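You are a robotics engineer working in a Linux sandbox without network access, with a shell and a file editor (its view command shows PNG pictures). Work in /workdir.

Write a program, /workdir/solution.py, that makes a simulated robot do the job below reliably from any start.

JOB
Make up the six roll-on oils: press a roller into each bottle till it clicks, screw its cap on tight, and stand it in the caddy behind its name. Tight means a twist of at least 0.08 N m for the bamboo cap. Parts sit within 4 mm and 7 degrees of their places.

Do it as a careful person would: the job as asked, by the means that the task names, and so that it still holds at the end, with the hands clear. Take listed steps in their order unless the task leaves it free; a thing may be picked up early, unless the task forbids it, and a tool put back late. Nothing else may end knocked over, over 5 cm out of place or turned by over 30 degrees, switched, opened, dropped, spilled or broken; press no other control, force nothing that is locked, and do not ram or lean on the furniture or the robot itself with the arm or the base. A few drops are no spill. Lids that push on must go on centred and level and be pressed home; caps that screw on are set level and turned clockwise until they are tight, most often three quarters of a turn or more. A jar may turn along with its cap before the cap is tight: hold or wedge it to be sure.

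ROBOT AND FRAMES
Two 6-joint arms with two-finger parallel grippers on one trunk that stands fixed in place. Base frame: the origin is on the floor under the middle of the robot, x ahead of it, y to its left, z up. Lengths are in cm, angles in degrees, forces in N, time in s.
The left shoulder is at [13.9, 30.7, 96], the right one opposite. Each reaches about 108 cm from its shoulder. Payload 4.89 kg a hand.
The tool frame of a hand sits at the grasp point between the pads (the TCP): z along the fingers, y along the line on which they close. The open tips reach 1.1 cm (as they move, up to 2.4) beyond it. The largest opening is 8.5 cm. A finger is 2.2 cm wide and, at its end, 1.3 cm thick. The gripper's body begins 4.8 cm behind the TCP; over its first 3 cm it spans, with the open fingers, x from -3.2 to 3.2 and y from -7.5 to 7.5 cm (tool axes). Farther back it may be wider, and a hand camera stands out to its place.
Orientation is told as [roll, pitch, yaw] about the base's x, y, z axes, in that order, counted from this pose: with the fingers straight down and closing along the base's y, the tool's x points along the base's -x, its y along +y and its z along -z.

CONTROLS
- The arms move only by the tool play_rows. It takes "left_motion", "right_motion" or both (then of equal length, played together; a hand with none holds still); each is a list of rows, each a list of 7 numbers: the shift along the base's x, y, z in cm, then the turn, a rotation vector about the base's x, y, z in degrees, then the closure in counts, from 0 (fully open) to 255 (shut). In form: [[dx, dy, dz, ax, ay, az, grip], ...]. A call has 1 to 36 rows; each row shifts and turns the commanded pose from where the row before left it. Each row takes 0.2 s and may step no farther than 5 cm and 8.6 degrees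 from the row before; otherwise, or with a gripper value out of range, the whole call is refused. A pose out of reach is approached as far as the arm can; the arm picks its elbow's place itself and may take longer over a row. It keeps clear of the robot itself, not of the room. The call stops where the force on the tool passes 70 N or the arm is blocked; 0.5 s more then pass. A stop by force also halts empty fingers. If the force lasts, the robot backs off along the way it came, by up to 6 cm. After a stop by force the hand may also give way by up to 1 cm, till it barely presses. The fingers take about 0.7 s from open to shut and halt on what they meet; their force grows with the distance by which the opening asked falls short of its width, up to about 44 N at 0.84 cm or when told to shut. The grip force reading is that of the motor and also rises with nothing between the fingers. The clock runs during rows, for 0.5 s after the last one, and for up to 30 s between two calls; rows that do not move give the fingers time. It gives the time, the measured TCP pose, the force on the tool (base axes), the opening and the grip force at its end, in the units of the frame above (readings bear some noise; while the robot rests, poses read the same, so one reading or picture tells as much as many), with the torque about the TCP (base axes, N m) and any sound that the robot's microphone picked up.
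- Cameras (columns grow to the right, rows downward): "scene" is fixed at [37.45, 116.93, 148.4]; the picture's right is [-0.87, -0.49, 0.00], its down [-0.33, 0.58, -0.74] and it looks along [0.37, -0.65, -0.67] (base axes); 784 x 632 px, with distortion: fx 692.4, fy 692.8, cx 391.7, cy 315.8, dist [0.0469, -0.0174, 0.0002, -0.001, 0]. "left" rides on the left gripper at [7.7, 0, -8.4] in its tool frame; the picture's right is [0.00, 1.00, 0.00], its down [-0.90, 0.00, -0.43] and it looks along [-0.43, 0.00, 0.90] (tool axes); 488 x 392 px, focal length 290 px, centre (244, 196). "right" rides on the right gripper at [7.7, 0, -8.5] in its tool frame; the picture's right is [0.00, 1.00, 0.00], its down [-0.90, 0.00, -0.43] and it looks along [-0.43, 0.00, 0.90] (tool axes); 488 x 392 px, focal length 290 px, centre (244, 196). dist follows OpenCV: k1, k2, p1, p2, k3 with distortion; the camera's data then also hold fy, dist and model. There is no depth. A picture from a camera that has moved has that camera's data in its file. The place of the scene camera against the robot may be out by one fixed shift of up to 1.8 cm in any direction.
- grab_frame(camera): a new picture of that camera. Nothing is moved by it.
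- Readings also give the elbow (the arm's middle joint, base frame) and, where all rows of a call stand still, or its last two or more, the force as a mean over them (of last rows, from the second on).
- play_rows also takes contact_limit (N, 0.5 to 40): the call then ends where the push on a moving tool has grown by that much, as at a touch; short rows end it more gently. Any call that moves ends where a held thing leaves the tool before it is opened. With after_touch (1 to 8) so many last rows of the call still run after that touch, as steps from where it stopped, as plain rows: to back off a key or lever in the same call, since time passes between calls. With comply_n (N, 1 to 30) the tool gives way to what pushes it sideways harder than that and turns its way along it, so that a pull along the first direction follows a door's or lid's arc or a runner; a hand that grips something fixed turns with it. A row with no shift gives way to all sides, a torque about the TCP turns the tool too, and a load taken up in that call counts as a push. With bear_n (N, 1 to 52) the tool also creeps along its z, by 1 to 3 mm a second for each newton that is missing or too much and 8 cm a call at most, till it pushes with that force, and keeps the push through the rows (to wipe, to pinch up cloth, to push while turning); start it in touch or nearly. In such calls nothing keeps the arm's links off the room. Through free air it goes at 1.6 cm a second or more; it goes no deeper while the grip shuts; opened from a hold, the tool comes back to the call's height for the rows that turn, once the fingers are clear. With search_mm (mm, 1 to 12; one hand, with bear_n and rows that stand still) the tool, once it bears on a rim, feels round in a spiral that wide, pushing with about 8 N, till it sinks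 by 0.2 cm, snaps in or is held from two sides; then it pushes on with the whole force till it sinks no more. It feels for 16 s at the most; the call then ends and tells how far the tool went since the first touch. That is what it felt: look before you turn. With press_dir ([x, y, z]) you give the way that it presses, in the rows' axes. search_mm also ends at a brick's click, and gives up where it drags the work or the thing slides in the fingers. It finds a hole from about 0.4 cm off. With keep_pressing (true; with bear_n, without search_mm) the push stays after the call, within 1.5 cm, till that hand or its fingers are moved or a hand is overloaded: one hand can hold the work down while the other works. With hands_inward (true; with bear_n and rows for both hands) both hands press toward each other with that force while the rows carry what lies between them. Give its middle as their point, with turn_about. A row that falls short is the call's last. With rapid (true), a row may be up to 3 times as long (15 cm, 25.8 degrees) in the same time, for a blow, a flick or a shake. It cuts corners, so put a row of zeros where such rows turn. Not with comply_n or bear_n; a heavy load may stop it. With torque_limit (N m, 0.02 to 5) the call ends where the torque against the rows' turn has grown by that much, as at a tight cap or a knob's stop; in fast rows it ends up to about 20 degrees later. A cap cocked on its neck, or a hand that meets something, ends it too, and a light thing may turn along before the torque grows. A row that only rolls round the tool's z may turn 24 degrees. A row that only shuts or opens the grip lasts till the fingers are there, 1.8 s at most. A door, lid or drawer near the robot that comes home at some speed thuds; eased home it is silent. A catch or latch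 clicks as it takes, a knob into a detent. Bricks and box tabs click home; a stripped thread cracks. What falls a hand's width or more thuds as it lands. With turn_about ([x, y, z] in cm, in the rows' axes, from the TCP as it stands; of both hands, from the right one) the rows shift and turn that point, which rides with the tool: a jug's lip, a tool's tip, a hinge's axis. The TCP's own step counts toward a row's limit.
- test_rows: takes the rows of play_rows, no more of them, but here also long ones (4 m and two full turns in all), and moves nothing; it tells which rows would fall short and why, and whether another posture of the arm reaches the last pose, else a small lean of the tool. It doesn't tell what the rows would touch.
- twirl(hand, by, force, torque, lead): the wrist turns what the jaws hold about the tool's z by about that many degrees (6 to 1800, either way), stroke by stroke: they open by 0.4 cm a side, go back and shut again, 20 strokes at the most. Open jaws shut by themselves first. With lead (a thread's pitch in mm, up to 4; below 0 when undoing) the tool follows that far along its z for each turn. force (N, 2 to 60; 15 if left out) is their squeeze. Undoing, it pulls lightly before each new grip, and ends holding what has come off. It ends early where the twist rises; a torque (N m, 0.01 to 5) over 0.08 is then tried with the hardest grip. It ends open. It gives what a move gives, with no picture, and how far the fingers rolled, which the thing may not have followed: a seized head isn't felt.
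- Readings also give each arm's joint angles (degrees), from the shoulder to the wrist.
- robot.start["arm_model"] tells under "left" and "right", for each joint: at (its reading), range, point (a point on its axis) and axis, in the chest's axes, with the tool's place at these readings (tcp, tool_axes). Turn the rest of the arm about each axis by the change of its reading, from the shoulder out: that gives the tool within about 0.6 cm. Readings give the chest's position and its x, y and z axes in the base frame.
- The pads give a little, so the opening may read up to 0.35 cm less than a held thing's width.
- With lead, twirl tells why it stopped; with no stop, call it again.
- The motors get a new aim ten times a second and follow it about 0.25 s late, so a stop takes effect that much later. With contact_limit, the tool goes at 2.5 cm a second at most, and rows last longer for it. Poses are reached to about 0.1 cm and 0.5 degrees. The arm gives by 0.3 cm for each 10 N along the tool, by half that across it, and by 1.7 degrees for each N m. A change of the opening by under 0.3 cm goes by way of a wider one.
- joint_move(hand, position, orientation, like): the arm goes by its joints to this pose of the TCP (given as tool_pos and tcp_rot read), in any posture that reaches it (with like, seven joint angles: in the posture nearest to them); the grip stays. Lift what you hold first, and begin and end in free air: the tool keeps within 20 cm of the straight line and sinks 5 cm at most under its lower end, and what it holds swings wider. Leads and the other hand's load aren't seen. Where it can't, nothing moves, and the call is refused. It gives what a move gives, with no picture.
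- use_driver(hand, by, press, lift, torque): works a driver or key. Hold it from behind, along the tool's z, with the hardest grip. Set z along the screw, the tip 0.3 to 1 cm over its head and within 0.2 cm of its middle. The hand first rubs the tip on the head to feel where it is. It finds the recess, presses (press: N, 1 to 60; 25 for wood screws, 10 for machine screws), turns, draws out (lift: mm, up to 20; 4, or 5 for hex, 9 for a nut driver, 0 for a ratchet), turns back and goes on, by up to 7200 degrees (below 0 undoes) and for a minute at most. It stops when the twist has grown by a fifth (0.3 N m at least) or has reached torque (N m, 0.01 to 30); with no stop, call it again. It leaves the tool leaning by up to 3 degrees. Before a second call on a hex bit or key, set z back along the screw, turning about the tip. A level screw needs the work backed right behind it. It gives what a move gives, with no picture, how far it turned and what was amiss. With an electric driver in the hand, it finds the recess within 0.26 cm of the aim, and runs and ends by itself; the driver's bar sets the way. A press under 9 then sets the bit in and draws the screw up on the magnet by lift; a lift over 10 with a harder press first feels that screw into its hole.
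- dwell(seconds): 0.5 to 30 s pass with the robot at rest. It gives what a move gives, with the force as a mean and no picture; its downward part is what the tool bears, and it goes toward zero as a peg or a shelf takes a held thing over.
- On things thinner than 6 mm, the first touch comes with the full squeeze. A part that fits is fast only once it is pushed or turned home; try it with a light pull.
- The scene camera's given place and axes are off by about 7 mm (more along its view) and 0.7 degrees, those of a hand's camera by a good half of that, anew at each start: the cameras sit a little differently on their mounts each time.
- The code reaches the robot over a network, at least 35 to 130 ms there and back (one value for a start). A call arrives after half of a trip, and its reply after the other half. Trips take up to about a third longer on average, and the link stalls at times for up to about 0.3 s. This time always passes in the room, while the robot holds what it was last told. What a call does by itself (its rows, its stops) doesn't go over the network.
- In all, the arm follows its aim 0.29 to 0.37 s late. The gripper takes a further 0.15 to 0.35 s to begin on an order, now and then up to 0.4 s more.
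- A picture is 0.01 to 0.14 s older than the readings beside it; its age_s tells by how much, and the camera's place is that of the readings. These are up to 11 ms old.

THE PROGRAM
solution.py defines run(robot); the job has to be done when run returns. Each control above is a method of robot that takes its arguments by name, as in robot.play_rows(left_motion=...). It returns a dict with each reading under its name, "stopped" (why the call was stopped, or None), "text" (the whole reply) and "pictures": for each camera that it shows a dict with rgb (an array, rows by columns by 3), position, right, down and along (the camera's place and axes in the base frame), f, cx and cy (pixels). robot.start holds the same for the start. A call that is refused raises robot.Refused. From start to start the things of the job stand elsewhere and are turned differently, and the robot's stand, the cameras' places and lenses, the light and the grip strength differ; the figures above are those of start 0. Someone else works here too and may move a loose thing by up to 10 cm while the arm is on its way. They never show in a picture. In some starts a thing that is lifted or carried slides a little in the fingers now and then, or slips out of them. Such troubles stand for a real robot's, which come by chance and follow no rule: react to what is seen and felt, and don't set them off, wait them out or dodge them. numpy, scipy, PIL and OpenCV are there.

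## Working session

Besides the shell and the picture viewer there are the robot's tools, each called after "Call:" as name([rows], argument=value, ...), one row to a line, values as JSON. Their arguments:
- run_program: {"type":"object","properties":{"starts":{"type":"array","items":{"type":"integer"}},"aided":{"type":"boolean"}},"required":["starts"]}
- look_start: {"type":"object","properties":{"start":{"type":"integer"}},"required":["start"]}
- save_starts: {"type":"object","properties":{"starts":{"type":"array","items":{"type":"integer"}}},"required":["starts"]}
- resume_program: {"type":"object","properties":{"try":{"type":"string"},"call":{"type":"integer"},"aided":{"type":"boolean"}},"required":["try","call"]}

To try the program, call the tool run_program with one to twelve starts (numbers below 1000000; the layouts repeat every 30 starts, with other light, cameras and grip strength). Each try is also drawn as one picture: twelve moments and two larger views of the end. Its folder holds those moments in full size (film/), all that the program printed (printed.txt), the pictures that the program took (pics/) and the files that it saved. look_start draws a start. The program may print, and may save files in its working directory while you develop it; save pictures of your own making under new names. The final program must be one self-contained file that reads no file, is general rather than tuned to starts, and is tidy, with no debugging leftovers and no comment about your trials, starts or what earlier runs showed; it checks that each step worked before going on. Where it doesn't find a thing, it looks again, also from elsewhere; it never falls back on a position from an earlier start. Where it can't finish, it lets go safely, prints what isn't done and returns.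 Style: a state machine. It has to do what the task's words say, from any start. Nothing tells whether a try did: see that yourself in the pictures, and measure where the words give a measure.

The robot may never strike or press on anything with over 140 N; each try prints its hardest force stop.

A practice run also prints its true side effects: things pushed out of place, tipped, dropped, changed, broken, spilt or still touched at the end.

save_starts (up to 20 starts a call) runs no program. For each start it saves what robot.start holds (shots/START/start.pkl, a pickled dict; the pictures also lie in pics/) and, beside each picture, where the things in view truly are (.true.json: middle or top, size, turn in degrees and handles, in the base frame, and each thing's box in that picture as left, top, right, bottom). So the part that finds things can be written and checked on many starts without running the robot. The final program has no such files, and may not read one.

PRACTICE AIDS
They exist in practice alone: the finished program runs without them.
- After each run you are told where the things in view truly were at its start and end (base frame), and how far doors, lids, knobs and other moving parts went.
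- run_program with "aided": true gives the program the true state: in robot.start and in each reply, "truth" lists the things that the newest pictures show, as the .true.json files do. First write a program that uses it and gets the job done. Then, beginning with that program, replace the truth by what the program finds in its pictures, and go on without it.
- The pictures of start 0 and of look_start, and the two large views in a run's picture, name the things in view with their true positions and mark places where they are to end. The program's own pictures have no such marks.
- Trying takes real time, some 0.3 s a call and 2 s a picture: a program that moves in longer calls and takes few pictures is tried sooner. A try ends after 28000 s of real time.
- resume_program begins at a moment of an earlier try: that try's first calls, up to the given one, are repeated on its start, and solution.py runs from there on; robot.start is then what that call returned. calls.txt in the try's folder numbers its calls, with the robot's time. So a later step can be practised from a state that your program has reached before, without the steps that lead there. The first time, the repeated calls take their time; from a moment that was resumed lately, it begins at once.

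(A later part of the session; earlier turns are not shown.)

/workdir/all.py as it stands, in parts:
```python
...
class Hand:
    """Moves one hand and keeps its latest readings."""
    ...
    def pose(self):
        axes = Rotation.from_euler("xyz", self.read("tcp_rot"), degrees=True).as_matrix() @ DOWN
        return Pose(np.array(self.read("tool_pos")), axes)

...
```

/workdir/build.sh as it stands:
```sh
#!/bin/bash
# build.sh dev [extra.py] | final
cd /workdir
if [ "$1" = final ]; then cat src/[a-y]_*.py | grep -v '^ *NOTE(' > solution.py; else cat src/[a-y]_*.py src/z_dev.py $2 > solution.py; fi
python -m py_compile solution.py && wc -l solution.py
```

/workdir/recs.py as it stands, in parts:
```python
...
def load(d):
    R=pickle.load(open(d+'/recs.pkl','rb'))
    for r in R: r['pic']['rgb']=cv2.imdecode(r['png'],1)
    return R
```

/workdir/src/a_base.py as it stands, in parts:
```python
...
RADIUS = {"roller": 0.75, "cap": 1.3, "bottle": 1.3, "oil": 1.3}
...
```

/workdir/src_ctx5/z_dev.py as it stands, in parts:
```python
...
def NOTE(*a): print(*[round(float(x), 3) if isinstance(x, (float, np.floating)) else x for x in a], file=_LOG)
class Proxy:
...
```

Call:
run_program(starts=[49,60,61,62,63,64,65,66,67,68,69,70])

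```text
start 49: the program ran to its end; ended at 1619 s after 646 calls; force stops 0; side effects: none; picture: runs/018_start49/film.png
truly, at the start (base frame, cm): walnut oil caddy middle [90.0, 52.3, 75.6], turned -90.0 degrees; red roll-on bottle middle [77.2, 53.0, 77.7], turned -32.0 degrees; orange roll-on bottle middle [71.8, 58.2, 77.7], turned -157.0 degrees; yellow roll-on bottle middle [73.1, 48.1, 77.7], turned -84.0 degrees; green roll-on bottle middle [71.3, 39.8, 77.7], turned -87.0 degrees; blue roll-on bottle middle [65.6, 45.5, 77.7], turned -111.0 degrees; purple roll-on bottle middle [78.7, 62.1, 77.7], turned -88.0 degrees; roller insert middle [96.5, 74.6, 75.1], turned 142.0 degrees; bamboo cap middle [83.6, 25.2, 75.6], turned -121.0 degrees; roller insert middle [76.7, 58.1, 75.1], turned -21.0 degrees; bamboo cap middle [73.1, 26.5, 75.6], turned -69.0 degrees; roller insert middle [81.9, 56.7, 75.1], turned 164.0 degrees; bamboo cap middle [83.8, 9.9, 75.6], turned -100.0 degrees; roller insert middle [76.2, 66.6, 75.1], turned -19.0 degrees; bamboo cap middle [76.4, 42.0, 75.6], turned -124.0 degrees; roller insert middle [97.7, 65.5, 75.1], turned 152.0 degrees
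truly, at the end (base frame, cm): walnut oil caddy middle [89.8, 52.3, 75.6], turned -90.0 degrees; red roll-on bottle middle [91.0, 66.3, 78.7], turned -25.0 degrees; orange roll-on bottle middle [91.0, 60.7, 78.7], turned -126.0 degrees; yellow roll-on bottle middle [91.0, 55.0, 78.7], turned -84.0 degrees; green roll-on bottle middle [91.0, 49.5, 78.7], turned -42.0 degrees; blue roll-on bottle middle [91.1, 43.9, 78.7], turned -66.0 degrees; purple roll-on bottle middle [91.2, 38.3, 78.7], turned -123.0 degrees; bamboo cap middle [91.0, 66.3, 82.8], turned 23.0 degrees; bamboo cap middle [91.0, 55.0, 82.8], turned 50.0 degrees; bamboo cap middle [91.1, 43.9, 82.8], turned 66.0 degrees; bamboo cap middle [91.2, 38.3, 82.8], turned -37.0 degrees; bamboo cap middle [91.0, 60.7, 82.8], turned 36.0 degrees; bamboo cap middle [91.0, 49.5, 82.8], turned 50.0 degrees; roller holder middle [75.5, 80.5, 74.9], turned -90.0 degrees
6 of 6 oils are made up and stand in the caddy.

start 60: the program ran to its end; ended at 2007 s after 818 calls; force stops 0; side effects: none; picture: runs/018_start60/film.png
truly, at the start (base frame, cm): walnut oil caddy middle [91.2, 49.1, 75.6], turned -76.0 degrees; red roll-on bottle middle [77.2, 55.4, 77.7], turned -46.0 degrees; orange roll-on bottle middle [65.9, 48.5, 77.7], turned 58.0 degrees; yellow roll-on bottle middle [73.1, 47.9, 77.7], turned 28.0 degrees; green roll-on bottle middle [79.8, 41.8, 77.7], turned 107.0 degrees; blue roll-on bottle middle [66.8, 57.6, 77.7], turned -114.0 degrees; purple roll-on bottle middle [75.2, 60.9, 77.7], turned -91.0 degrees; roller insert middle [63.6, 73.8, 75.1], turned -122.0 degrees; bamboo cap middle [72.9, 29.1, 75.6], turned -96.0 degrees; roller insert middle [80.1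, 60.6, 75.1], turned 129.0 degrees; bamboo cap middle [67.0, 30.8, 75.6], turned -120.0 degrees; roller insert middle [92.6, 73.6, 75.1], turned 145.0 degrees; bamboo cap middle [73.8, 13.0, 75.6], turned -70.0 degrees; roller insert middle [92.8, 77.1, 75.1], turned -95.0 degrees; bamboo cap middle [67.6, 43.1, 75.6], turned -103.0 degrees; roller insert middle [83.2, 97.0, 75.1], turned 85.0 degrees
truly, at the end (base frame, cm): walnut oil caddy middle [91.1, 49.0, 75.6], turned -77.0 degrees; red roll-on bottle middle [89.1, 63.0, 78.7], turned -31.0 degrees; orange roll-on bottle middle [90.2, 57.4, 78.7], turned 113.0 degrees; yellow roll-on bottle middle [91.6, 52.0, 78.7], turned 86.0 degrees; green roll-on bottle middle [92.8, 46.5, 78.7], turned 108.0 degrees; blue roll-on bottle middle [94.2, 41.0, 78.7], turned 170.0 degrees; purple roll-on bottle middle [95.5, 35.6, 78.7], turned -169.0 degrees; bamboo cap middle [92.8, 46.5, 82.8], turned -8.0 degrees; bamboo cap middle [90.2, 57.4, 82.8], turned 9.0 degrees; bamboo cap middle [94.2, 41.0, 82.8], turned -44.0 degrees; bamboo cap middle [91.6, 52.0, 82.8], turned 92.0 degrees; bamboo cap middle [95.5, 35.6, 82.8], turned 38.0 degrees; bamboo cap middle [89.1, 63.0, 82.8], turned 0.0 degrees; roller holder middle [75.5, 80.5, 74.9], turned -90.0 degrees; clay saucer middle [67.0, -26.0, 74.6], turned -90.0 degrees; tall bamboo frame middle [84.2, -18.0, 75.5], turned 180.0 degrees
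SEAT_CAP: the left fingers didn't close on the cap.
SCREW_CAP: the cap didn't take its thread.
6 of 6 oils are made up and stand in the caddy.

start 61: the program ran to its end; ended at 1619 s after 672 calls; force stops 0; side effects: none; picture: runs/018_start61/film.png
truly, at the start (base frame, cm): walnut oil caddy middle [93.2, 49.8, 75.6], turned -89.0 degrees; red roll-on bottle middle [83.0, 38.3, 77.7], turned -101.0 degrees; orange roll-on bottle middle [75.3, 69.3, 77.7], turned -91.0 degrees; yellow roll-on bottle middle [76.4, 43.0, 77.7], turned 74.0 degrees; green roll-on bottle middle [75.5, 35.8, 77.7], turned -84.0 degrees; blue roll-on bottle middle [73.6, 49.6, 77.7], turned -78.0 degrees; purple roll-on bottle middle [72.1, 56.0, 77.7], turned -49.0 degrees; roller insert middle [91.7, 71.8, 75.1], turned -22.0 degrees; bamboo cap middle [70.0, 39.4, 75.6], turned -72.0 degrees; roller insert middle [68.3, 60.4, 75.1], turned -44.0 degrees; bamboo cap middle [68.7, 29.7, 75.6], turned -54.0 degrees; roller insert middle [81.1, 51.2, 75.1], turned 96.0 degrees; bamboo cap middle [74.7, 13.1, 75.6], turned 104.0 degrees; roller insert middle [66.1, 87.7, 75.1], turned 47.0 degrees; bamboo cap middle [77.8, 30.3, 75.6], turned -63.0 degrees; roller insert middle [87.5, 74.2, 75.1], turned -26.0 degrees
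truly, at the end (base frame, cm): walnut oil caddy middle [93.0, 49.8, 75.6], turned -89.0 degrees; red roll-on bottle middle [94.1, 63.8, 78.7], turned -86.0 degrees; orange roll-on bottle middle [94.1, 58.2, 78.7], turned -49.0 degrees; yellow roll-on bottle middle [94.2, 52.6, 78.7], turned 28.0 degrees; green roll-on bottle middle [94.3, 47.0, 78.7], turned -24.0 degrees; blue roll-on bottle middle [94.3, 41.3, 78.7], turned -86.0 degrees; purple roll-on bottle middle [94.4, 35.8, 78.7], turned -20.0 degrees; bamboo cap middle [94.3, 41.3, 82.8], turned 40.0 degrees; bamboo cap middle [94.4, 35.8, 82.8], turned 81.0 degrees; bamboo cap middle [94.3, 47.0, 82.8], turned -106.0 degrees; bamboo cap middle [94.2, 52.6, 82.8], turned 78.0 degrees; bamboo cap middle [94.1, 63.8, 82.8], turned 20.0 degrees; bamboo cap middle [94.1, 58.2, 82.8], turned 70.0 degrees; roller holder middle [75.5, 80.5, 74.9], turned -90.0 degrees
6 of 6 oils are made up and stand in the caddy.

start 62: the program ran to its end; ended at 1528 s after 615 calls; force stops 0; side effects: none; picture: runs/018_start62/film.png
truly, at the start (base frame, cm): walnut oil caddy middle [93.1, 49.0, 75.6], turned -106.0 degrees; red roll-on bottle middle [79.4, 56.6, 77.7], turned -61.0 degrees; orange roll-on bottle middle [66.2, 64.6, 77.7], turned 147.0 degrees; yellow roll-on bottle middle [78.4, 43.8, 77.7], turned 108.0 degrees; green roll-on bottle middle [76.6, 37.3, 77.7], turned -55.0 degrees; blue roll-on bottle middle [73.1, 65.5, 77.7], turned -98.0 degrees; purple roll-on bottle middle [78.8, 63.8, 77.7], turned -83.0 degrees; roller insert middle [86.9, 74.7, 75.1], turned -60.0 degrees; bamboo cap middle [67.3, 34.4, 75.6], turned -71.0 degrees; roller insert middle [87.8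, 84.9, 75.1], turned -128.0 degrees; bamboo cap middle [66.0, 26.6, 75.6], turned -125.0 degrees; roller insert middle [69.2, 52.1, 75.1], turned -52.0 degrees; bamboo cap middle [68.6, 16.6, 75.6], turned -61.0 degrees; roller insert middle [64.4, 51.8, 75.1], turned 20.0 degrees; bamboo cap middle [75.4, 28.1, 75.6], turned -91.0 degrees; roller insert middle [92.3, 74.8, 75.1], turned -119.0 degrees
truly, at the end (base frame, cm): walnut oil caddy middle [93.0, 49.1, 75.6], turned -107.0 degrees; red roll-on bottle middle [98.1, 62.1, 78.7], turned -91.0 degrees; orange roll-on bottle middle [96.6, 56.9, 78.7], turned 177.0 degrees; yellow roll-on bottle middle [94.9, 51.5, 78.7], turned 153.0 degrees; green roll-on bottle middle [93.3, 46.1, 78.7], turned -69.0 degrees; blue roll-on bottle middle [91.7, 40.6, 78.7], turned -80.0 degrees; purple roll-on bottle middle [90.2, 35.3, 78.7], turned -114.0 degrees; bamboo cap middle [90.2, 35.3, 82.8], turned 77.0 degrees; bamboo cap middle [98.1, 62.1, 82.8], turned -20.0 degrees; bamboo cap middle [96.6, 56.9, 82.8], turned 89.0 degrees; bamboo cap middle [94.9, 51.5, 82.8], turned 44.0 degrees; bamboo cap middle [93.3, 46.1, 82.8], turned -106.0 degrees; bamboo cap middle [91.7, 40.6, 82.8], turned 0.0 degrees; roller holder middle [75.5, 80.5, 74.9], turned -90.0 degrees
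6 of 6 oils are made up and stand in the caddy.

start 63: the program ran to its end; ended at 1500 s after 626 calls; force stops 0; side effects: none; picture: runs/018_start63/film.png
truly, at the start (base frame, cm): walnut oil caddy middle [87.1, 50.1, 75.6], turned -90.0 degrees; red roll-on bottle middle [78.5, 52.6, 77.7], turned -69.0 degrees; orange roll-on bottle middle [71.0, 61.9, 77.7], turned -126.0 degrees; yellow roll-on bottle middle [79.3, 41.2, 77.7], turned 106.0 degrees; green roll-on bottle middle [73.1, 43.2, 77.7], turned -120.0 degrees; blue roll-on bottle middle [66.7, 47.2, 77.7], turned -133.0 degrees; purple roll-on bottle middle [86.0, 71.3, 77.7], turned -17.0 degrees; roller insert middle [73.9, 56.9, 75.1], turned -123.0 degrees; bamboo cap middle [68.5, 30.3, 75.6], turned -25.0 degrees; roller insert middle [95.2, 52.7, 75.1], turned -177.0 degrees; bamboo cap middle [85.5, 18.3, 75.6], turned 175.0 degrees; roller insert middle [66.6, 73.0, 75.1], turned -103.0 degrees; bamboo cap middle [71.8, 15.7, 75.6], turned -79.0 degrees; roller insert middle [97.4, 73.5, 75.1], turned 63.0 degrees; bamboo cap middle [77.3, 30.8, 75.6], turned -114.0 degrees; roller insert middle [71.5, 51.5, 75.1], turned -13.0 degrees
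truly, at the end (base frame, cm): walnut oil caddy middle [87.1, 50.1, 75.6], turned -90.0 degrees; red roll-on bottle middle [88.2, 64.2, 78.7], turned -53.0 degrees; orange roll-on bottle middle [88.3, 58.6, 78.7], turned -97.0 degrees; yellow roll-on bottle middle [88.3, 53.0, 78.7], turned 93.0 degrees; green roll-on bottle middle [88.4, 47.4, 78.7], turned -75.0 degrees; blue roll-on bottle middle [88.3, 41.7, 78.7], turned -87.0 degrees; purple roll-on bottle middle [88.4, 36.2, 78.7], turned -103.0 degrees; bamboo cap middle [88.4, 47.4, 82.8], turned 95.0 degrees; bamboo cap middle [88.2, 64.2, 82.8], turned -80.0 degrees; bamboo cap middle [88.3, 58.6, 82.8], turned 39.0 degrees; bamboo cap middle [88.4, 36.2, 82.8], turned -50.0 degrees; bamboo cap middle [88.3, 41.7, 82.8], turned 40.0 degrees; bamboo cap middle [88.3, 53.0, 82.8], turned -26.0 degrees; roller holder middle [75.5, 80.5, 74.9], turned -90.0 degrees
6 of 6 oils are made up and stand in the caddy.

start 64: the program ran to its end; ended at 1510 s after 609 calls; force stops 0; side effects: none; picture: runs/018_start64/film.png
truly, at the start (base frame, cm): walnut oil caddy middle [93.0, 50.8, 75.6], turned -92.0 degrees; red roll-on bottle middle [80.7, 51.7, 77.7], turned -30.0 degrees; orange roll-on bottle middle [64.6, 60.9, 77.7], turned -104.0 degrees; yellow roll-on bottle middle [83.1, 46.6, 77.7], turned -60.0 degrees; green roll-on bottle middle [66.9, 48.7, 77.7], turned -91.0 degrees; blue roll-on bottle middle [69.5, 61.9, 77.7], turned -118.0 degrees; purple roll-on bottle middle [72.8, 48.1, 77.7], turned -106.0 degrees; roller insert middle [85.4, 59.5, 75.1], turned 103.0 degrees; bamboo cap middle [82.8, 37.1, 75.6], turned -71.0 degrees; roller insert middle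 [70.6, 53.3, 75.1], turned -150.0 degrees; bamboo cap middle [73.3, 25.2, 75.6], turned -55.0 degrees; roller insert middle [70.7, 67.9, 75.1], turned 151.0 degrees; bamboo cap middle [66.9, 20.5, 75.6], turned -76.0 degrees; roller insert middle [80.4, 93.3, 75.1], turned 3.0 degrees; bamboo cap middle [71.4, 41.6, 75.6], turned 45.0 degrees; roller insert middle [81.9, 64.9, 75.1], turned -132.0 degrees
truly, at the end (base frame, cm): walnut oil caddy middle [92.8, 51.0, 75.6], turned -92.0 degrees; red roll-on bottle middle [94.6, 65.0, 78.7], turned -17.0 degrees; orange roll-on bottle middle [94.4, 59.5, 78.7], turned -59.0 degrees; yellow roll-on bottle middle [94.1, 53.8, 78.7], turned -17.0 degrees; green roll-on bottle middle [93.9, 48.2, 78.7], turned -39.0 degrees; blue roll-on bottle middle [93.8, 42.6, 78.7], turned -87.0 degrees; purple roll-on bottle middle [93.6, 36.9, 78.7], turned -124.0 degrees; bamboo cap middle [94.1, 53.8, 82.8], turned 14.0 degrees; bamboo cap middle [93.6, 36.9, 82.8], turned 19.0 degrees; bamboo cap middle [93.9, 48.2, 82.8], turned 51.0 degrees; bamboo cap middle [93.8, 42.6, 82.8], turned -179.0 degrees; bamboo cap middle [94.4, 59.5, 82.8], turned 45.0 degrees; bamboo cap middle [94.6, 65.0, 82.8], turned 29.0 degrees; roller holder middle [75.5, 80.5, 74.9], turned -90.0 degrees; tall bamboo frame middle [84.2, -18.0, 75.5], turned 180.0 degrees
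6 of 6 oils are made up and stand in the caddy.

start 65: the program ran to its end; ended at 1765 s after 735 calls; force stops 0; side effects: none; picture: runs/018_start65/film.png
truly, at the start (base frame, cm): walnut oil caddy middle [91.2, 52.3, 75.6], turned -80.0 degrees; red roll-on bottle middle [76.4, 53.9, 77.7], turned -161.0 degrees; orange roll-on bottle middle [64.7, 52.9, 77.7], turned -103.0 degrees; yellow roll-on bottle middle [74.4, 42.6, 77.7], turned -52.0 degrees; green roll-on bottle middle [63.9, 48.0, 77.7], turned -71.0 degrees; blue roll-on bottle middle [70.7, 57.4, 77.7], turned -98.0 degrees; purple roll-on bottle middle [77.7, 59.5, 77.7], turned -103.0 degrees; roller insert middle [63.6, 61.4, 75.1], turned -174.0 degrees; bamboo cap middle [67.9, 41.7, 75.6], turned -105.0 degrees; roller insert middle [74.2, 95.5, 75.1], turned -43.0 degrees; bamboo cap middle [71.3, 24.2, 75.6], turned -94.0 degrees; roller insert middle [63.3, 73.9, 75.1], turned -34.0 degrees; bamboo cap middle [85.3, 12.6, 75.6], turned -57.0 degrees; roller insert middle [82.6, 92.6, 75.1], turned -8.0 degrees; bamboo cap middle [75.8, 36.0, 75.6], turned -146.0 degrees; roller insert middle [77.8, 71.3, 76.1], turned 95.0 degrees
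truly, at the end (base frame, cm): walnut oil caddy middle [91.2, 52.3, 75.6], turned -80.0 degrees; red roll-on bottle middle [89.8, 66.3, 78.7], turned -146.0 degrees; orange roll-on bottle middle [90.9, 60.9, 78.7], turned -72.0 degrees; yellow roll-on bottle middle [91.9, 55.2, 78.7], turned -53.0 degrees; green roll-on bottle middle [92.8, 49.8, 78.7], turned -10.0 degrees; blue roll-on bottle middle [93.8, 44.2, 78.7], turned -51.0 degrees; purple roll-on bottle middle [94.8, 38.8, 78.7], turned -178.0 degrees; bamboo cap middle [92.8, 49.8, 82.8], turned 30.0 degrees; bamboo cap middle [93.8, 44.2, 82.8], turned 56.0 degrees; bamboo cap middle [90.9, 60.9, 82.8], turned 121.0 degrees; bamboo cap middle [89.8, 66.3, 82.8], turned 4.0 degrees; bamboo cap middle [94.8, 38.8, 82.8], turned 163.0 degrees; bamboo cap middle [91.9, 55.2, 82.8], turned -28.0 degrees; roller holder middle [76.1, 76.2, 74.9], turned -100.0 degrees
SEAT_CAP: the left fingers didn't close on the cap.
6 of 6 oils are made up and stand in the caddy.

start 66: the program ran to its end; ended at 1799 s after 719 calls; force stops 0; side effects: none; picture: runs/018_start66/film.png
truly, at the start (base frame, cm): walnut oil caddy middle [90.8, 51.4, 75.6], turned -80.0 degrees; red roll-on bottle middle [75.9, 46.5, 77.7], turned -78.0 degrees; orange roll-on bottle middle [69.9, 65.6, 77.7], turned 32.0 degrees; yellow roll-on bottle middle [77.4, 36.8, 77.7], turned -37.0 degrees; green roll-on bottle middle [70.4, 37.9, 77.7], turned -110.0 degrees; blue roll-on bottle middle [68.7, 46.8, 77.7], turned -116.0 degrees; purple roll-on bottle middle [80.6, 51.6, 77.7], turned -68.0 degrees; roller insert middle [90.1, 75.5, 75.1], turned -153.0 degrees; bamboo cap middle [69.5, 33.0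, 75.6], turned -102.0 degrees; roller insert middle [80.5, 62.4, 75.1], turned -139.0 degrees; bamboo cap middle [65.3, 27.2, 75.6], turned -98.0 degrees; roller insert middle [76.2, 92.9, 75.1], turned -145.0 degrees; bamboo cap middle [83.6, 20.0, 75.6], turned -24.0 degrees; roller insert middle [73.9, 50.5, 75.1], turned -14.0 degrees; bamboo cap middle [83.2, 26.3, 75.6], turned -74.0 degrees; roller insert middle [74.5, 62.1, 75.1], turned 39.0 degrees
truly, at the end (base frame, cm): walnut oil caddy middle [90.7, 51.4, 75.6], turned -81.0 degrees; red roll-on bottle middle [89.6, 65.5, 78.7], turned -64.0 degrees; orange roll-on bottle middle [90.5, 59.9, 78.7], turned 78.0 degrees; yellow roll-on bottle middle [91.5, 54.4, 78.7], turned -21.0 degrees; green roll-on bottle middle [92.4, 48.9, 78.7], turned -119.0 degrees; blue roll-on bottle middle [93.3, 43.4, 78.7], turned -52.0 degrees; purple roll-on bottle middle [94.2, 37.8, 78.7], turned -79.0 degrees; bamboo cap middle [93.3, 43.4, 82.8], turned 50.0 degrees; bamboo cap middle [92.4, 48.9, 82.8], turned 55.0 degrees; bamboo cap middle [89.6, 65.5, 82.8], turned 82.0 degrees; bamboo cap middle [94.2, 37.8, 82.8], turned 4.0 degrees; bamboo cap middle [90.5, 59.9, 82.8], turned 71.0 degrees; bamboo cap middle [91.5, 54.4, 82.8], turned 22.0 degrees; clay saucer middle [67.0, -26.0, 74.6], turned -90.0 degrees; tall bamboo frame middle [84.2, -18.0, 75.5], turned 180.0 degrees; roller holder middle [75.5, 80.5, 74.9], turned -90.0 degrees
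PRESS_ROLLER: the roller is no longer in the fingers.
6 of 6 oils are made up and stand in the caddy.

start 67: the program ran to its end; ended at 1674 s after 688 calls; force stops 0; side effects: none; picture: runs/018_start67/film.png
truly, at the start (base frame, cm): walnut oil caddy middle [92.4, 52.8, 75.6], turned -103.0 degrees; red roll-on bottle middle [79.7, 50.4, 77.7], turned -94.0 degrees; orange roll-on bottle middle [65.7, 62.5, 77.7], turned -126.0 degrees; yellow roll-on bottle middle [78.3, 43.9, 77.7], turned -16.0 degrees; green roll-on bottle middle [68.0, 49.4, 77.7], turned -92.0 degrees; blue roll-on bottle middle [72.7, 66.3, 77.7], turned -162.0 degrees; purple roll-on bottle middle [78.0, 61.2, 77.7], turned -52.0 degrees; roller insert middle [65.1, 68.6, 75.1], turned -172.0 degrees; bamboo cap middle [69.4, 34.4, 75.6], turned 163.0 degrees; roller insert middle [64.9, 78.9, 75.1], turned 124.0 degrees; bamboo cap middle [76.9, 37.3, 75.6], turned -56.0 degrees; roller insert middle [87.2, 86.4, 75.1], turned -85.0 degrees; bamboo cap middle [68.4, 20.9, 75.6], turned 159.0 degrees; roller insert middle [68.2, 88.4, 75.1], turned 143.0 degrees; bamboo cap middle [74.6, 32.1, 75.6], turned -124.0 degrees; roller insert middle [72.8, 58.8, 75.1], turned -126.0 degrees
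truly, at the end (base frame, cm): walnut oil caddy middle [92.4, 52.9, 75.6], turned -103.0 degrees; red roll-on bottle middle [96.6, 66.3, 78.7], turned -79.0 degrees; orange roll-on bottle middle [95.4, 60.8, 78.7], turned -95.0 degrees; yellow roll-on bottle middle [94.1, 55.4, 78.7], turned -33.0 degrees; green roll-on bottle middle [93.0, 49.9, 78.7], turned -62.0 degrees; blue roll-on bottle middle [91.7, 44.5, 78.7], turned -132.0 degrees; purple roll-on bottle middle [90.5, 38.9, 78.7], turned -68.0 degrees; bamboo cap middle [90.5, 38.9, 82.8], turned -138.0 degrees; bamboo cap middle [94.1, 55.4, 82.8], turned 2.0 degrees; bamboo cap middle [95.4, 60.8, 82.8], turned -80.0 degrees; bamboo cap middle [96.6, 66.3, 82.8], turned -19.0 degrees; bamboo cap middle [91.7, 44.5, 82.8], turned 47.0 degrees; bamboo cap middle [93.0, 49.9, 82.8], turned 169.0 degrees; clay saucer middle [67.0, -26.0, 74.6], turned -90.0 degrees; tall bamboo frame middle [84.2, -18.0, 75.5], turned 180.0 degrees; roller holder middle [75.5, 80.5, 74.9], turned -90.0 degrees
6 of 6 oils are made up and stand in the caddy.

start 68: the program ran to its end; ended at 2023 s after 811 calls; force stops 0; side effects: none; picture: runs/018_start68/film.png
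truly, at the start (base frame, cm): walnut oil caddy middle [91.6, 51.0, 75.6], turned -92.0 degrees; red roll-on bottle middle [77.6, 47.9, 77.7], turned 98.0 degrees; orange roll-on bottle middle [73.5, 61.1, 77.7], turned -126.0 degrees; yellow roll-on bottle middle [74.8, 41.5, 77.7], turned -55.0 degrees; green roll-on bottle middle [63.4, 47.6, 77.7], turned -65.0 degrees; blue roll-on bottle middle [72.9, 53.0, 77.7], turned -122.0 degrees; purple roll-on bottle middle [81.3, 53.6, 77.7], turned -105.0 degrees; roller insert middle [77.0, 70.3, 75.1], turned 99.0 degrees; bamboo cap middle [64.2, 37.6, 75.6], turned -138.0 degrees; roller insert middle [68.5, 62.7, 75.1], turned -138.0 degrees; bamboo cap middle [63.3, 27.3, 75.6], turned -98.0 degrees; roller insert middle [80.9, 70.7, 75.1], turned -119.0 degrees; bamboo cap middle [85.8, 30.1, 75.6], turned -111.0 degrees; roller insert middle [82.2, 62.3, 75.1], turned -3.0 degrees; bamboo cap middle [82.3, 39.0, 75.6], turned 180.0 degrees; roller insert middle [62.7, 84.2, 75.1], turned 83.0 degrees
truly, at the end (base frame, cm): walnut oil caddy middle [91.6, 51.0, 75.6], turned -92.0 degrees; red roll-on bottle middle [93.3, 65.0, 78.7], turned 52.0 degrees; orange roll-on bottle middle [93.1, 59.3, 78.7], turned -141.0 degrees; yellow roll-on bottle middle [92.9, 53.9, 78.7], turned -56.0 degrees; green roll-on bottle middle [92.8, 48.2, 78.7], turned -64.0 degrees; blue roll-on bottle middle [92.7, 42.6, 78.7], turned -78.0 degrees; purple roll-on bottle middle [92.5, 37.1, 78.7], turned -122.0 degrees; bamboo cap middle [92.7, 42.6, 82.8], turned -20.0 degrees; bamboo cap middle [92.8, 48.2, 82.8], turned 36.0 degrees; bamboo cap middle [92.5, 37.1, 82.8], turned -63.0 degrees; bamboo cap middle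 [93.3, 65.0, 82.8], turned -76.0 degrees; bamboo cap middle [92.9, 53.9, 82.8], turned 44.0 degrees; bamboo cap middle [93.1, 59.3, 82.8], turned 42.0 degrees; tall bamboo frame middle [84.2, -18.0, 75.5], turned 180.0 degrees; roller holder middle [75.5, 80.5, 74.9], turned -90.0 degrees
SEAT_CAP: the left fingers didn't close on the cap.
PRESS_ROLLER: the roller is no longer in the fingers.
6 of 6 oils are made up and stand in the caddy.

start 69: the program ran to its end; ended at 1740 s after 730 calls; force stops 0; side effects: none; picture: runs/018_start69/film.png
truly, at the start (base frame, cm): walnut oil caddy middle [91.6, 54.9, 75.6], turned -90.0 degrees; red roll-on bottle middle [80.0, 49.3, 77.7], turned -75.0 degrees; orange roll-on bottle middle [67.3, 60.1, 77.7], turned -92.0 degrees; yellow roll-on bottle middle [81.8, 39.9, 77.7], turned -83.0 degrees; green roll-on bottle middle [63.2, 52.8, 77.7], turned -111.0 degrees; blue roll-on bottle middle [68.5, 54.0, 77.7], turned -92.0 degrees; purple roll-on bottle middle [78.5, 53.7, 77.7], turned -92.0 degrees; roller insert middle [84.5, 51.4, 75.1], turned -62.0 degrees; bamboo cap middle [72.4, 39.3, 75.6], turned -65.0 degrees; roller insert middle [83.3, 44.5, 75.1], turned -161.0 degrees; bamboo cap middle [71.1, 26.5, 75.6], turned -67.0 degrees; roller insert middle [80.8, 62.8, 75.1], turned 77.0 degrees; bamboo cap middle [71.9, 15.4, 75.6], turned -124.0 degrees; roller insert middle [77.3, 62.9, 75.1], turned 35.0 degrees; bamboo cap middle [84.3, 32.9, 75.6], turned -112.0 degrees; roller insert middle [71.6, 69.6, 75.1], turned -131.0 degrees
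truly, at the end (base frame, cm): walnut oil caddy middle [91.6, 54.9, 75.6], turned -90.0 degrees; red roll-on bottle middle [92.7, 68.9, 78.7], turned -120.0 degrees; orange roll-on bottle middle [92.7, 63.3, 78.7], turned -64.0 degrees; yellow roll-on bottle middle [92.8, 57.6, 78.7], turned -106.0 degrees; green roll-on bottle middle [92.7, 52.1, 78.7], turned -81.0 degrees; blue roll-on bottle middle [92.9, 46.5, 78.7], turned -1.0 degrees; purple roll-on bottle middle [92.8, 40.9, 78.7], turned -94.0 degrees; bamboo cap middle [92.9, 46.5, 82.8], turned 56.0 degrees; bamboo cap middle [92.7, 63.3, 82.8], turned 63.0 degrees; bamboo cap middle [92.8, 57.6, 82.8], turned 9.0 degrees; bamboo cap middle [92.7, 68.9, 82.8], turned -7.0 degrees; bamboo cap middle [92.8, 40.9, 82.8], turned 0.0 degrees; bamboo cap middle [92.7, 52.1, 82.8], turned 43.0 degrees; roller holder middle [75.5, 80.5, 74.9], turned -90.0 degrees
PRESS_ROLLER: the left fingers didn't close on the roller.
6 of 6 oils are made up and stand in the caddy.

start 70: the program ran to its end; ended at 1726 s after 711 calls; force stops 0; side effects: none; picture: runs/018_start70/film.png
truly, at the start (base frame, cm): walnut oil caddy middle [94.1, 53.4, 75.6], turned -90.0 degrees; red roll-on bottle middle [84.1, 60.8, 77.7], turned -54.0 degrees; orange roll-on bottle middle [67.7, 65.3, 77.7], turned -129.0 degrees; yellow roll-on bottle middle [74.8, 48.9, 77.7], turned -58.0 degrees; green roll-on bottle middle [66.0, 46.4, 77.7], turned 121.0 degrees; blue roll-on bottle middle [68.7, 52.8, 77.7], turned 49.0 degrees; purple roll-on bottle middle [76.2, 59.3, 77.7], turned -90.0 degrees; roller insert middle [86.2, 47.6, 75.1], turned 154.0 degrees; bamboo cap middle [75.7, 42.8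, 75.6], turned -102.0 degrees; roller insert middle [65.1, 59.4, 75.1], turned -172.0 degrees; bamboo cap middle [65.0, 23.9, 75.6], turned -104.0 degrees; roller insert middle [67.8, 72.0, 75.1], turned -158.0 degrees; bamboo cap middle [80.0, 11.5, 75.6], turned -100.0 degrees; roller insert middle [77.8, 68.7, 75.1], turned -165.0 degrees; bamboo cap middle [72.2, 37.7, 75.6], turned 101.0 degrees; roller insert middle [76.5, 92.7, 75.1], turned -45.0 degrees
truly, at the end (base frame, cm): walnut oil caddy middle [94.1, 53.4, 75.6], turned -90.0 degrees; red roll-on bottle middle [95.4, 67.5, 78.7], turned -54.0 degrees; orange roll-on bottle middle [95.4, 61.8, 78.7], turned -94.0 degrees; yellow roll-on bottle middle [95.3, 56.2, 78.7], turned -63.0 degrees; green roll-on bottle middle [95.3, 50.6, 78.7], turned 176.0 degrees; blue roll-on bottle middle [95.3, 45.0, 78.7], turned 48.0 degrees; purple roll-on bottle middle [95.1, 39.4, 78.7], turned -109.0 degrees; bamboo cap middle [95.3, 56.2, 82.8], turned -30.0 degrees; bamboo cap middle [95.1, 39.4, 82.8], turned 31.0 degrees; bamboo cap middle [95.3, 50.6, 82.8], turned 70.0 degrees; bamboo cap middle [95.4, 61.8, 82.8], turned -84.0 degrees; bamboo cap middle [95.3, 45.0, 82.8], turned -10.0 degrees; bamboo cap middle [95.4, 67.5, 82.8], turned -30.0 degrees; tall bamboo frame middle [84.2, -18.0, 75.5], turned 180.0 degrees; roller holder middle [75.5, 80.5, 74.9], turned -90.0 degrees
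PRESS_ROLLER: the roller is no longer in the fingers.
6 of 6 oils are made up and stand in the caddy.
```

```bash
cd /workdir
ls runs/018_start60 runs/018_start60/film | head -40; head -c 1500 runs/018_start60/calls.txt; cat runs/018_start60/printed.txt
```

```text
runs/018_start60:
calls.txt
film
film.png
pics
printed.txt
solution.py

runs/018_start60/film:
00_0s.png
01_49s.png
02_111s.png
03_190s.png
04_299s.png
05_474s.png
06_664s.png
07_919s.png
08_1137s.png
09_1406s.png
10_1646s.png
11_2007s.png
1 1.4 s play_rows
2 6.0 s joint_move
3 10.7 s play_rows
4 10.8 s grab_frame
5 13.5 s play_rows
6 13.5 s grab_frame
7 16.2 s play_rows
8 16.3 s grab_frame
9 19.0 s play_rows
10 19.0 s grab_frame
11 21.7 s play_rows
12 21.8 s grab_frame
13 24.5 s play_rows
14 24.5 s grab_frame
15 27.0 s play_rows
16 27.1 s grab_frame
17 30.0 s play_rows
18 30.1 s grab_frame
19 33.0 s play_rows
20 33.0 s grab_frame
21 35.9 s play_rows
22 36.0 s grab_frame
23 38.9 s play_rows
24 38.9 s grab_frame
25 42.8 s play_rows
26 42.9 s grab_frame
27 49.0 s play_rows
28 49.0 s grab_frame
29 52.1 s play_rows
30 52.2 s grab_frame
31 73.8 s play_rows
32 75.6 s play_rows
33 79.7 s play_rows
34 80.8 s play_rows
35 83.8 s play_rows
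36 90.7 s play_rows
37 92.5 s play_rows
38 92.6 s grab_frame
39 96.9 s play_rows
40 97.0 s grab_frame
41 101.3 s play_rows
42 101.3 s grab_frame
43 104.2 s play_rows
44 105.9 s play_rows
45 109.1 s play_rows
46 110.9 s play_rows
47 115.0 s play_rows
48 116.4 s play_rows
49 121.0 s play_rows
50 124.7 s play_rows
51 125.9 s play_rows
52 127.0 s play_rows
53 131.3 s play_rows
54 132.6 s play_rows
55 134.7 s play_rows
56 140.0 s play_rows
57 141.5 s play_rows
58 146.1 s play_rows
59 147.5 s play_rows
60 147.6 s grab_frame
61 151.9 s play_rows
62 152.0 s grab_frame
63 156.3 s play_rows
64 156.4 s grab_frame
65 163.2 s play_rows
66 165.3 s play_rows
67 168.7 s play_rows
68 169.8 s play_rows
69 170.9 s play_rows
70 172.0 s play_rows
71 173.4 s play_rows
72 179.1 s play_rows
73 181.6 s play_roSEAT_CAP: the left fingers didn't close on the cap.
SCREW_CAP: the cap didn't take its thread.
6 of 6 oils are made up and stand in the caddy.
```

View /workdir/runs/018_start60/film.png

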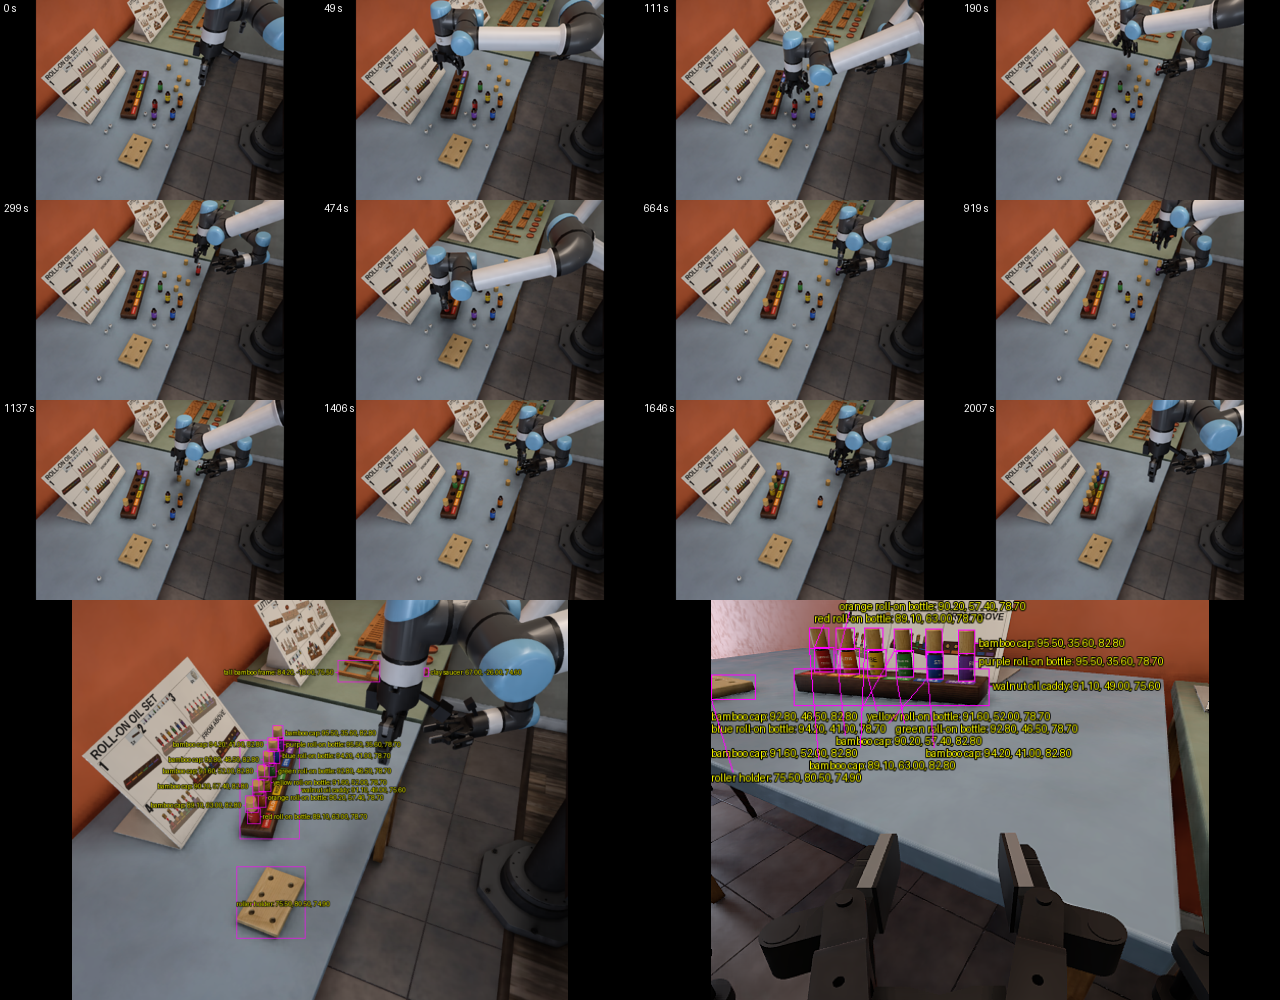

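```bash
cd /workdir; cat > x_drop.py <<'EOF'
MAX_MISHAPS = 10
_play = Hand.play
_st = dict(rng=None, drops=0)
def _play2(s, rows, **options):
    s.robot.drop_at = None
    if s.load and not options and len(rows) > 10 and s.robot.state in ('clamp', 'stow', 'seat_cap', 'press_roller'):
        if _st['rng'] is None:
            _st['rng'] = np.random.default_rng(int(s.robot.start['pictures']['scene']['rgb'].astype(int).sum()))
        rng = _st['rng']
        if _st['drops'] < 3 and rng.random() < {'bottle': .2, 'oil': .17, 'cap': .12, 'roller': .03}[s.load.kind]:
            _st['drops'] += 1
            s.robot.drop_at = (int(rng.integers(1, min(len(rows) - 6, 11))), int(255 * (1 - (2 * RADIUS[s.load.kind] + .5) / 8.5)))
            NOTE('STAGED DROP', s.load.kind, s.load.colour, s.robot.drop_at, len(rows), s.pose.position)
    return _play(s, rows, **options)
Hand.play = _play2
Proxy.drop_at = None
_pr = Proxy.play_rows
def _pr2(s, **kw):
    if s.drop_at:
        k, c = s.drop_at; s.drop_at = None
        rows = kw['left_motion'][:k + 7]
        for r in rows[k:k + 5]: r[6] = c
        kw['left_motion'] = rows + [[0, 0, 0, 0, 0, 0, 255]] * 4
    return _pr(s, **kw)
Proxy.play_rows = _pr2
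EOF
./build.sh dev x_drop.py
```

```text
1595 solution.py
```

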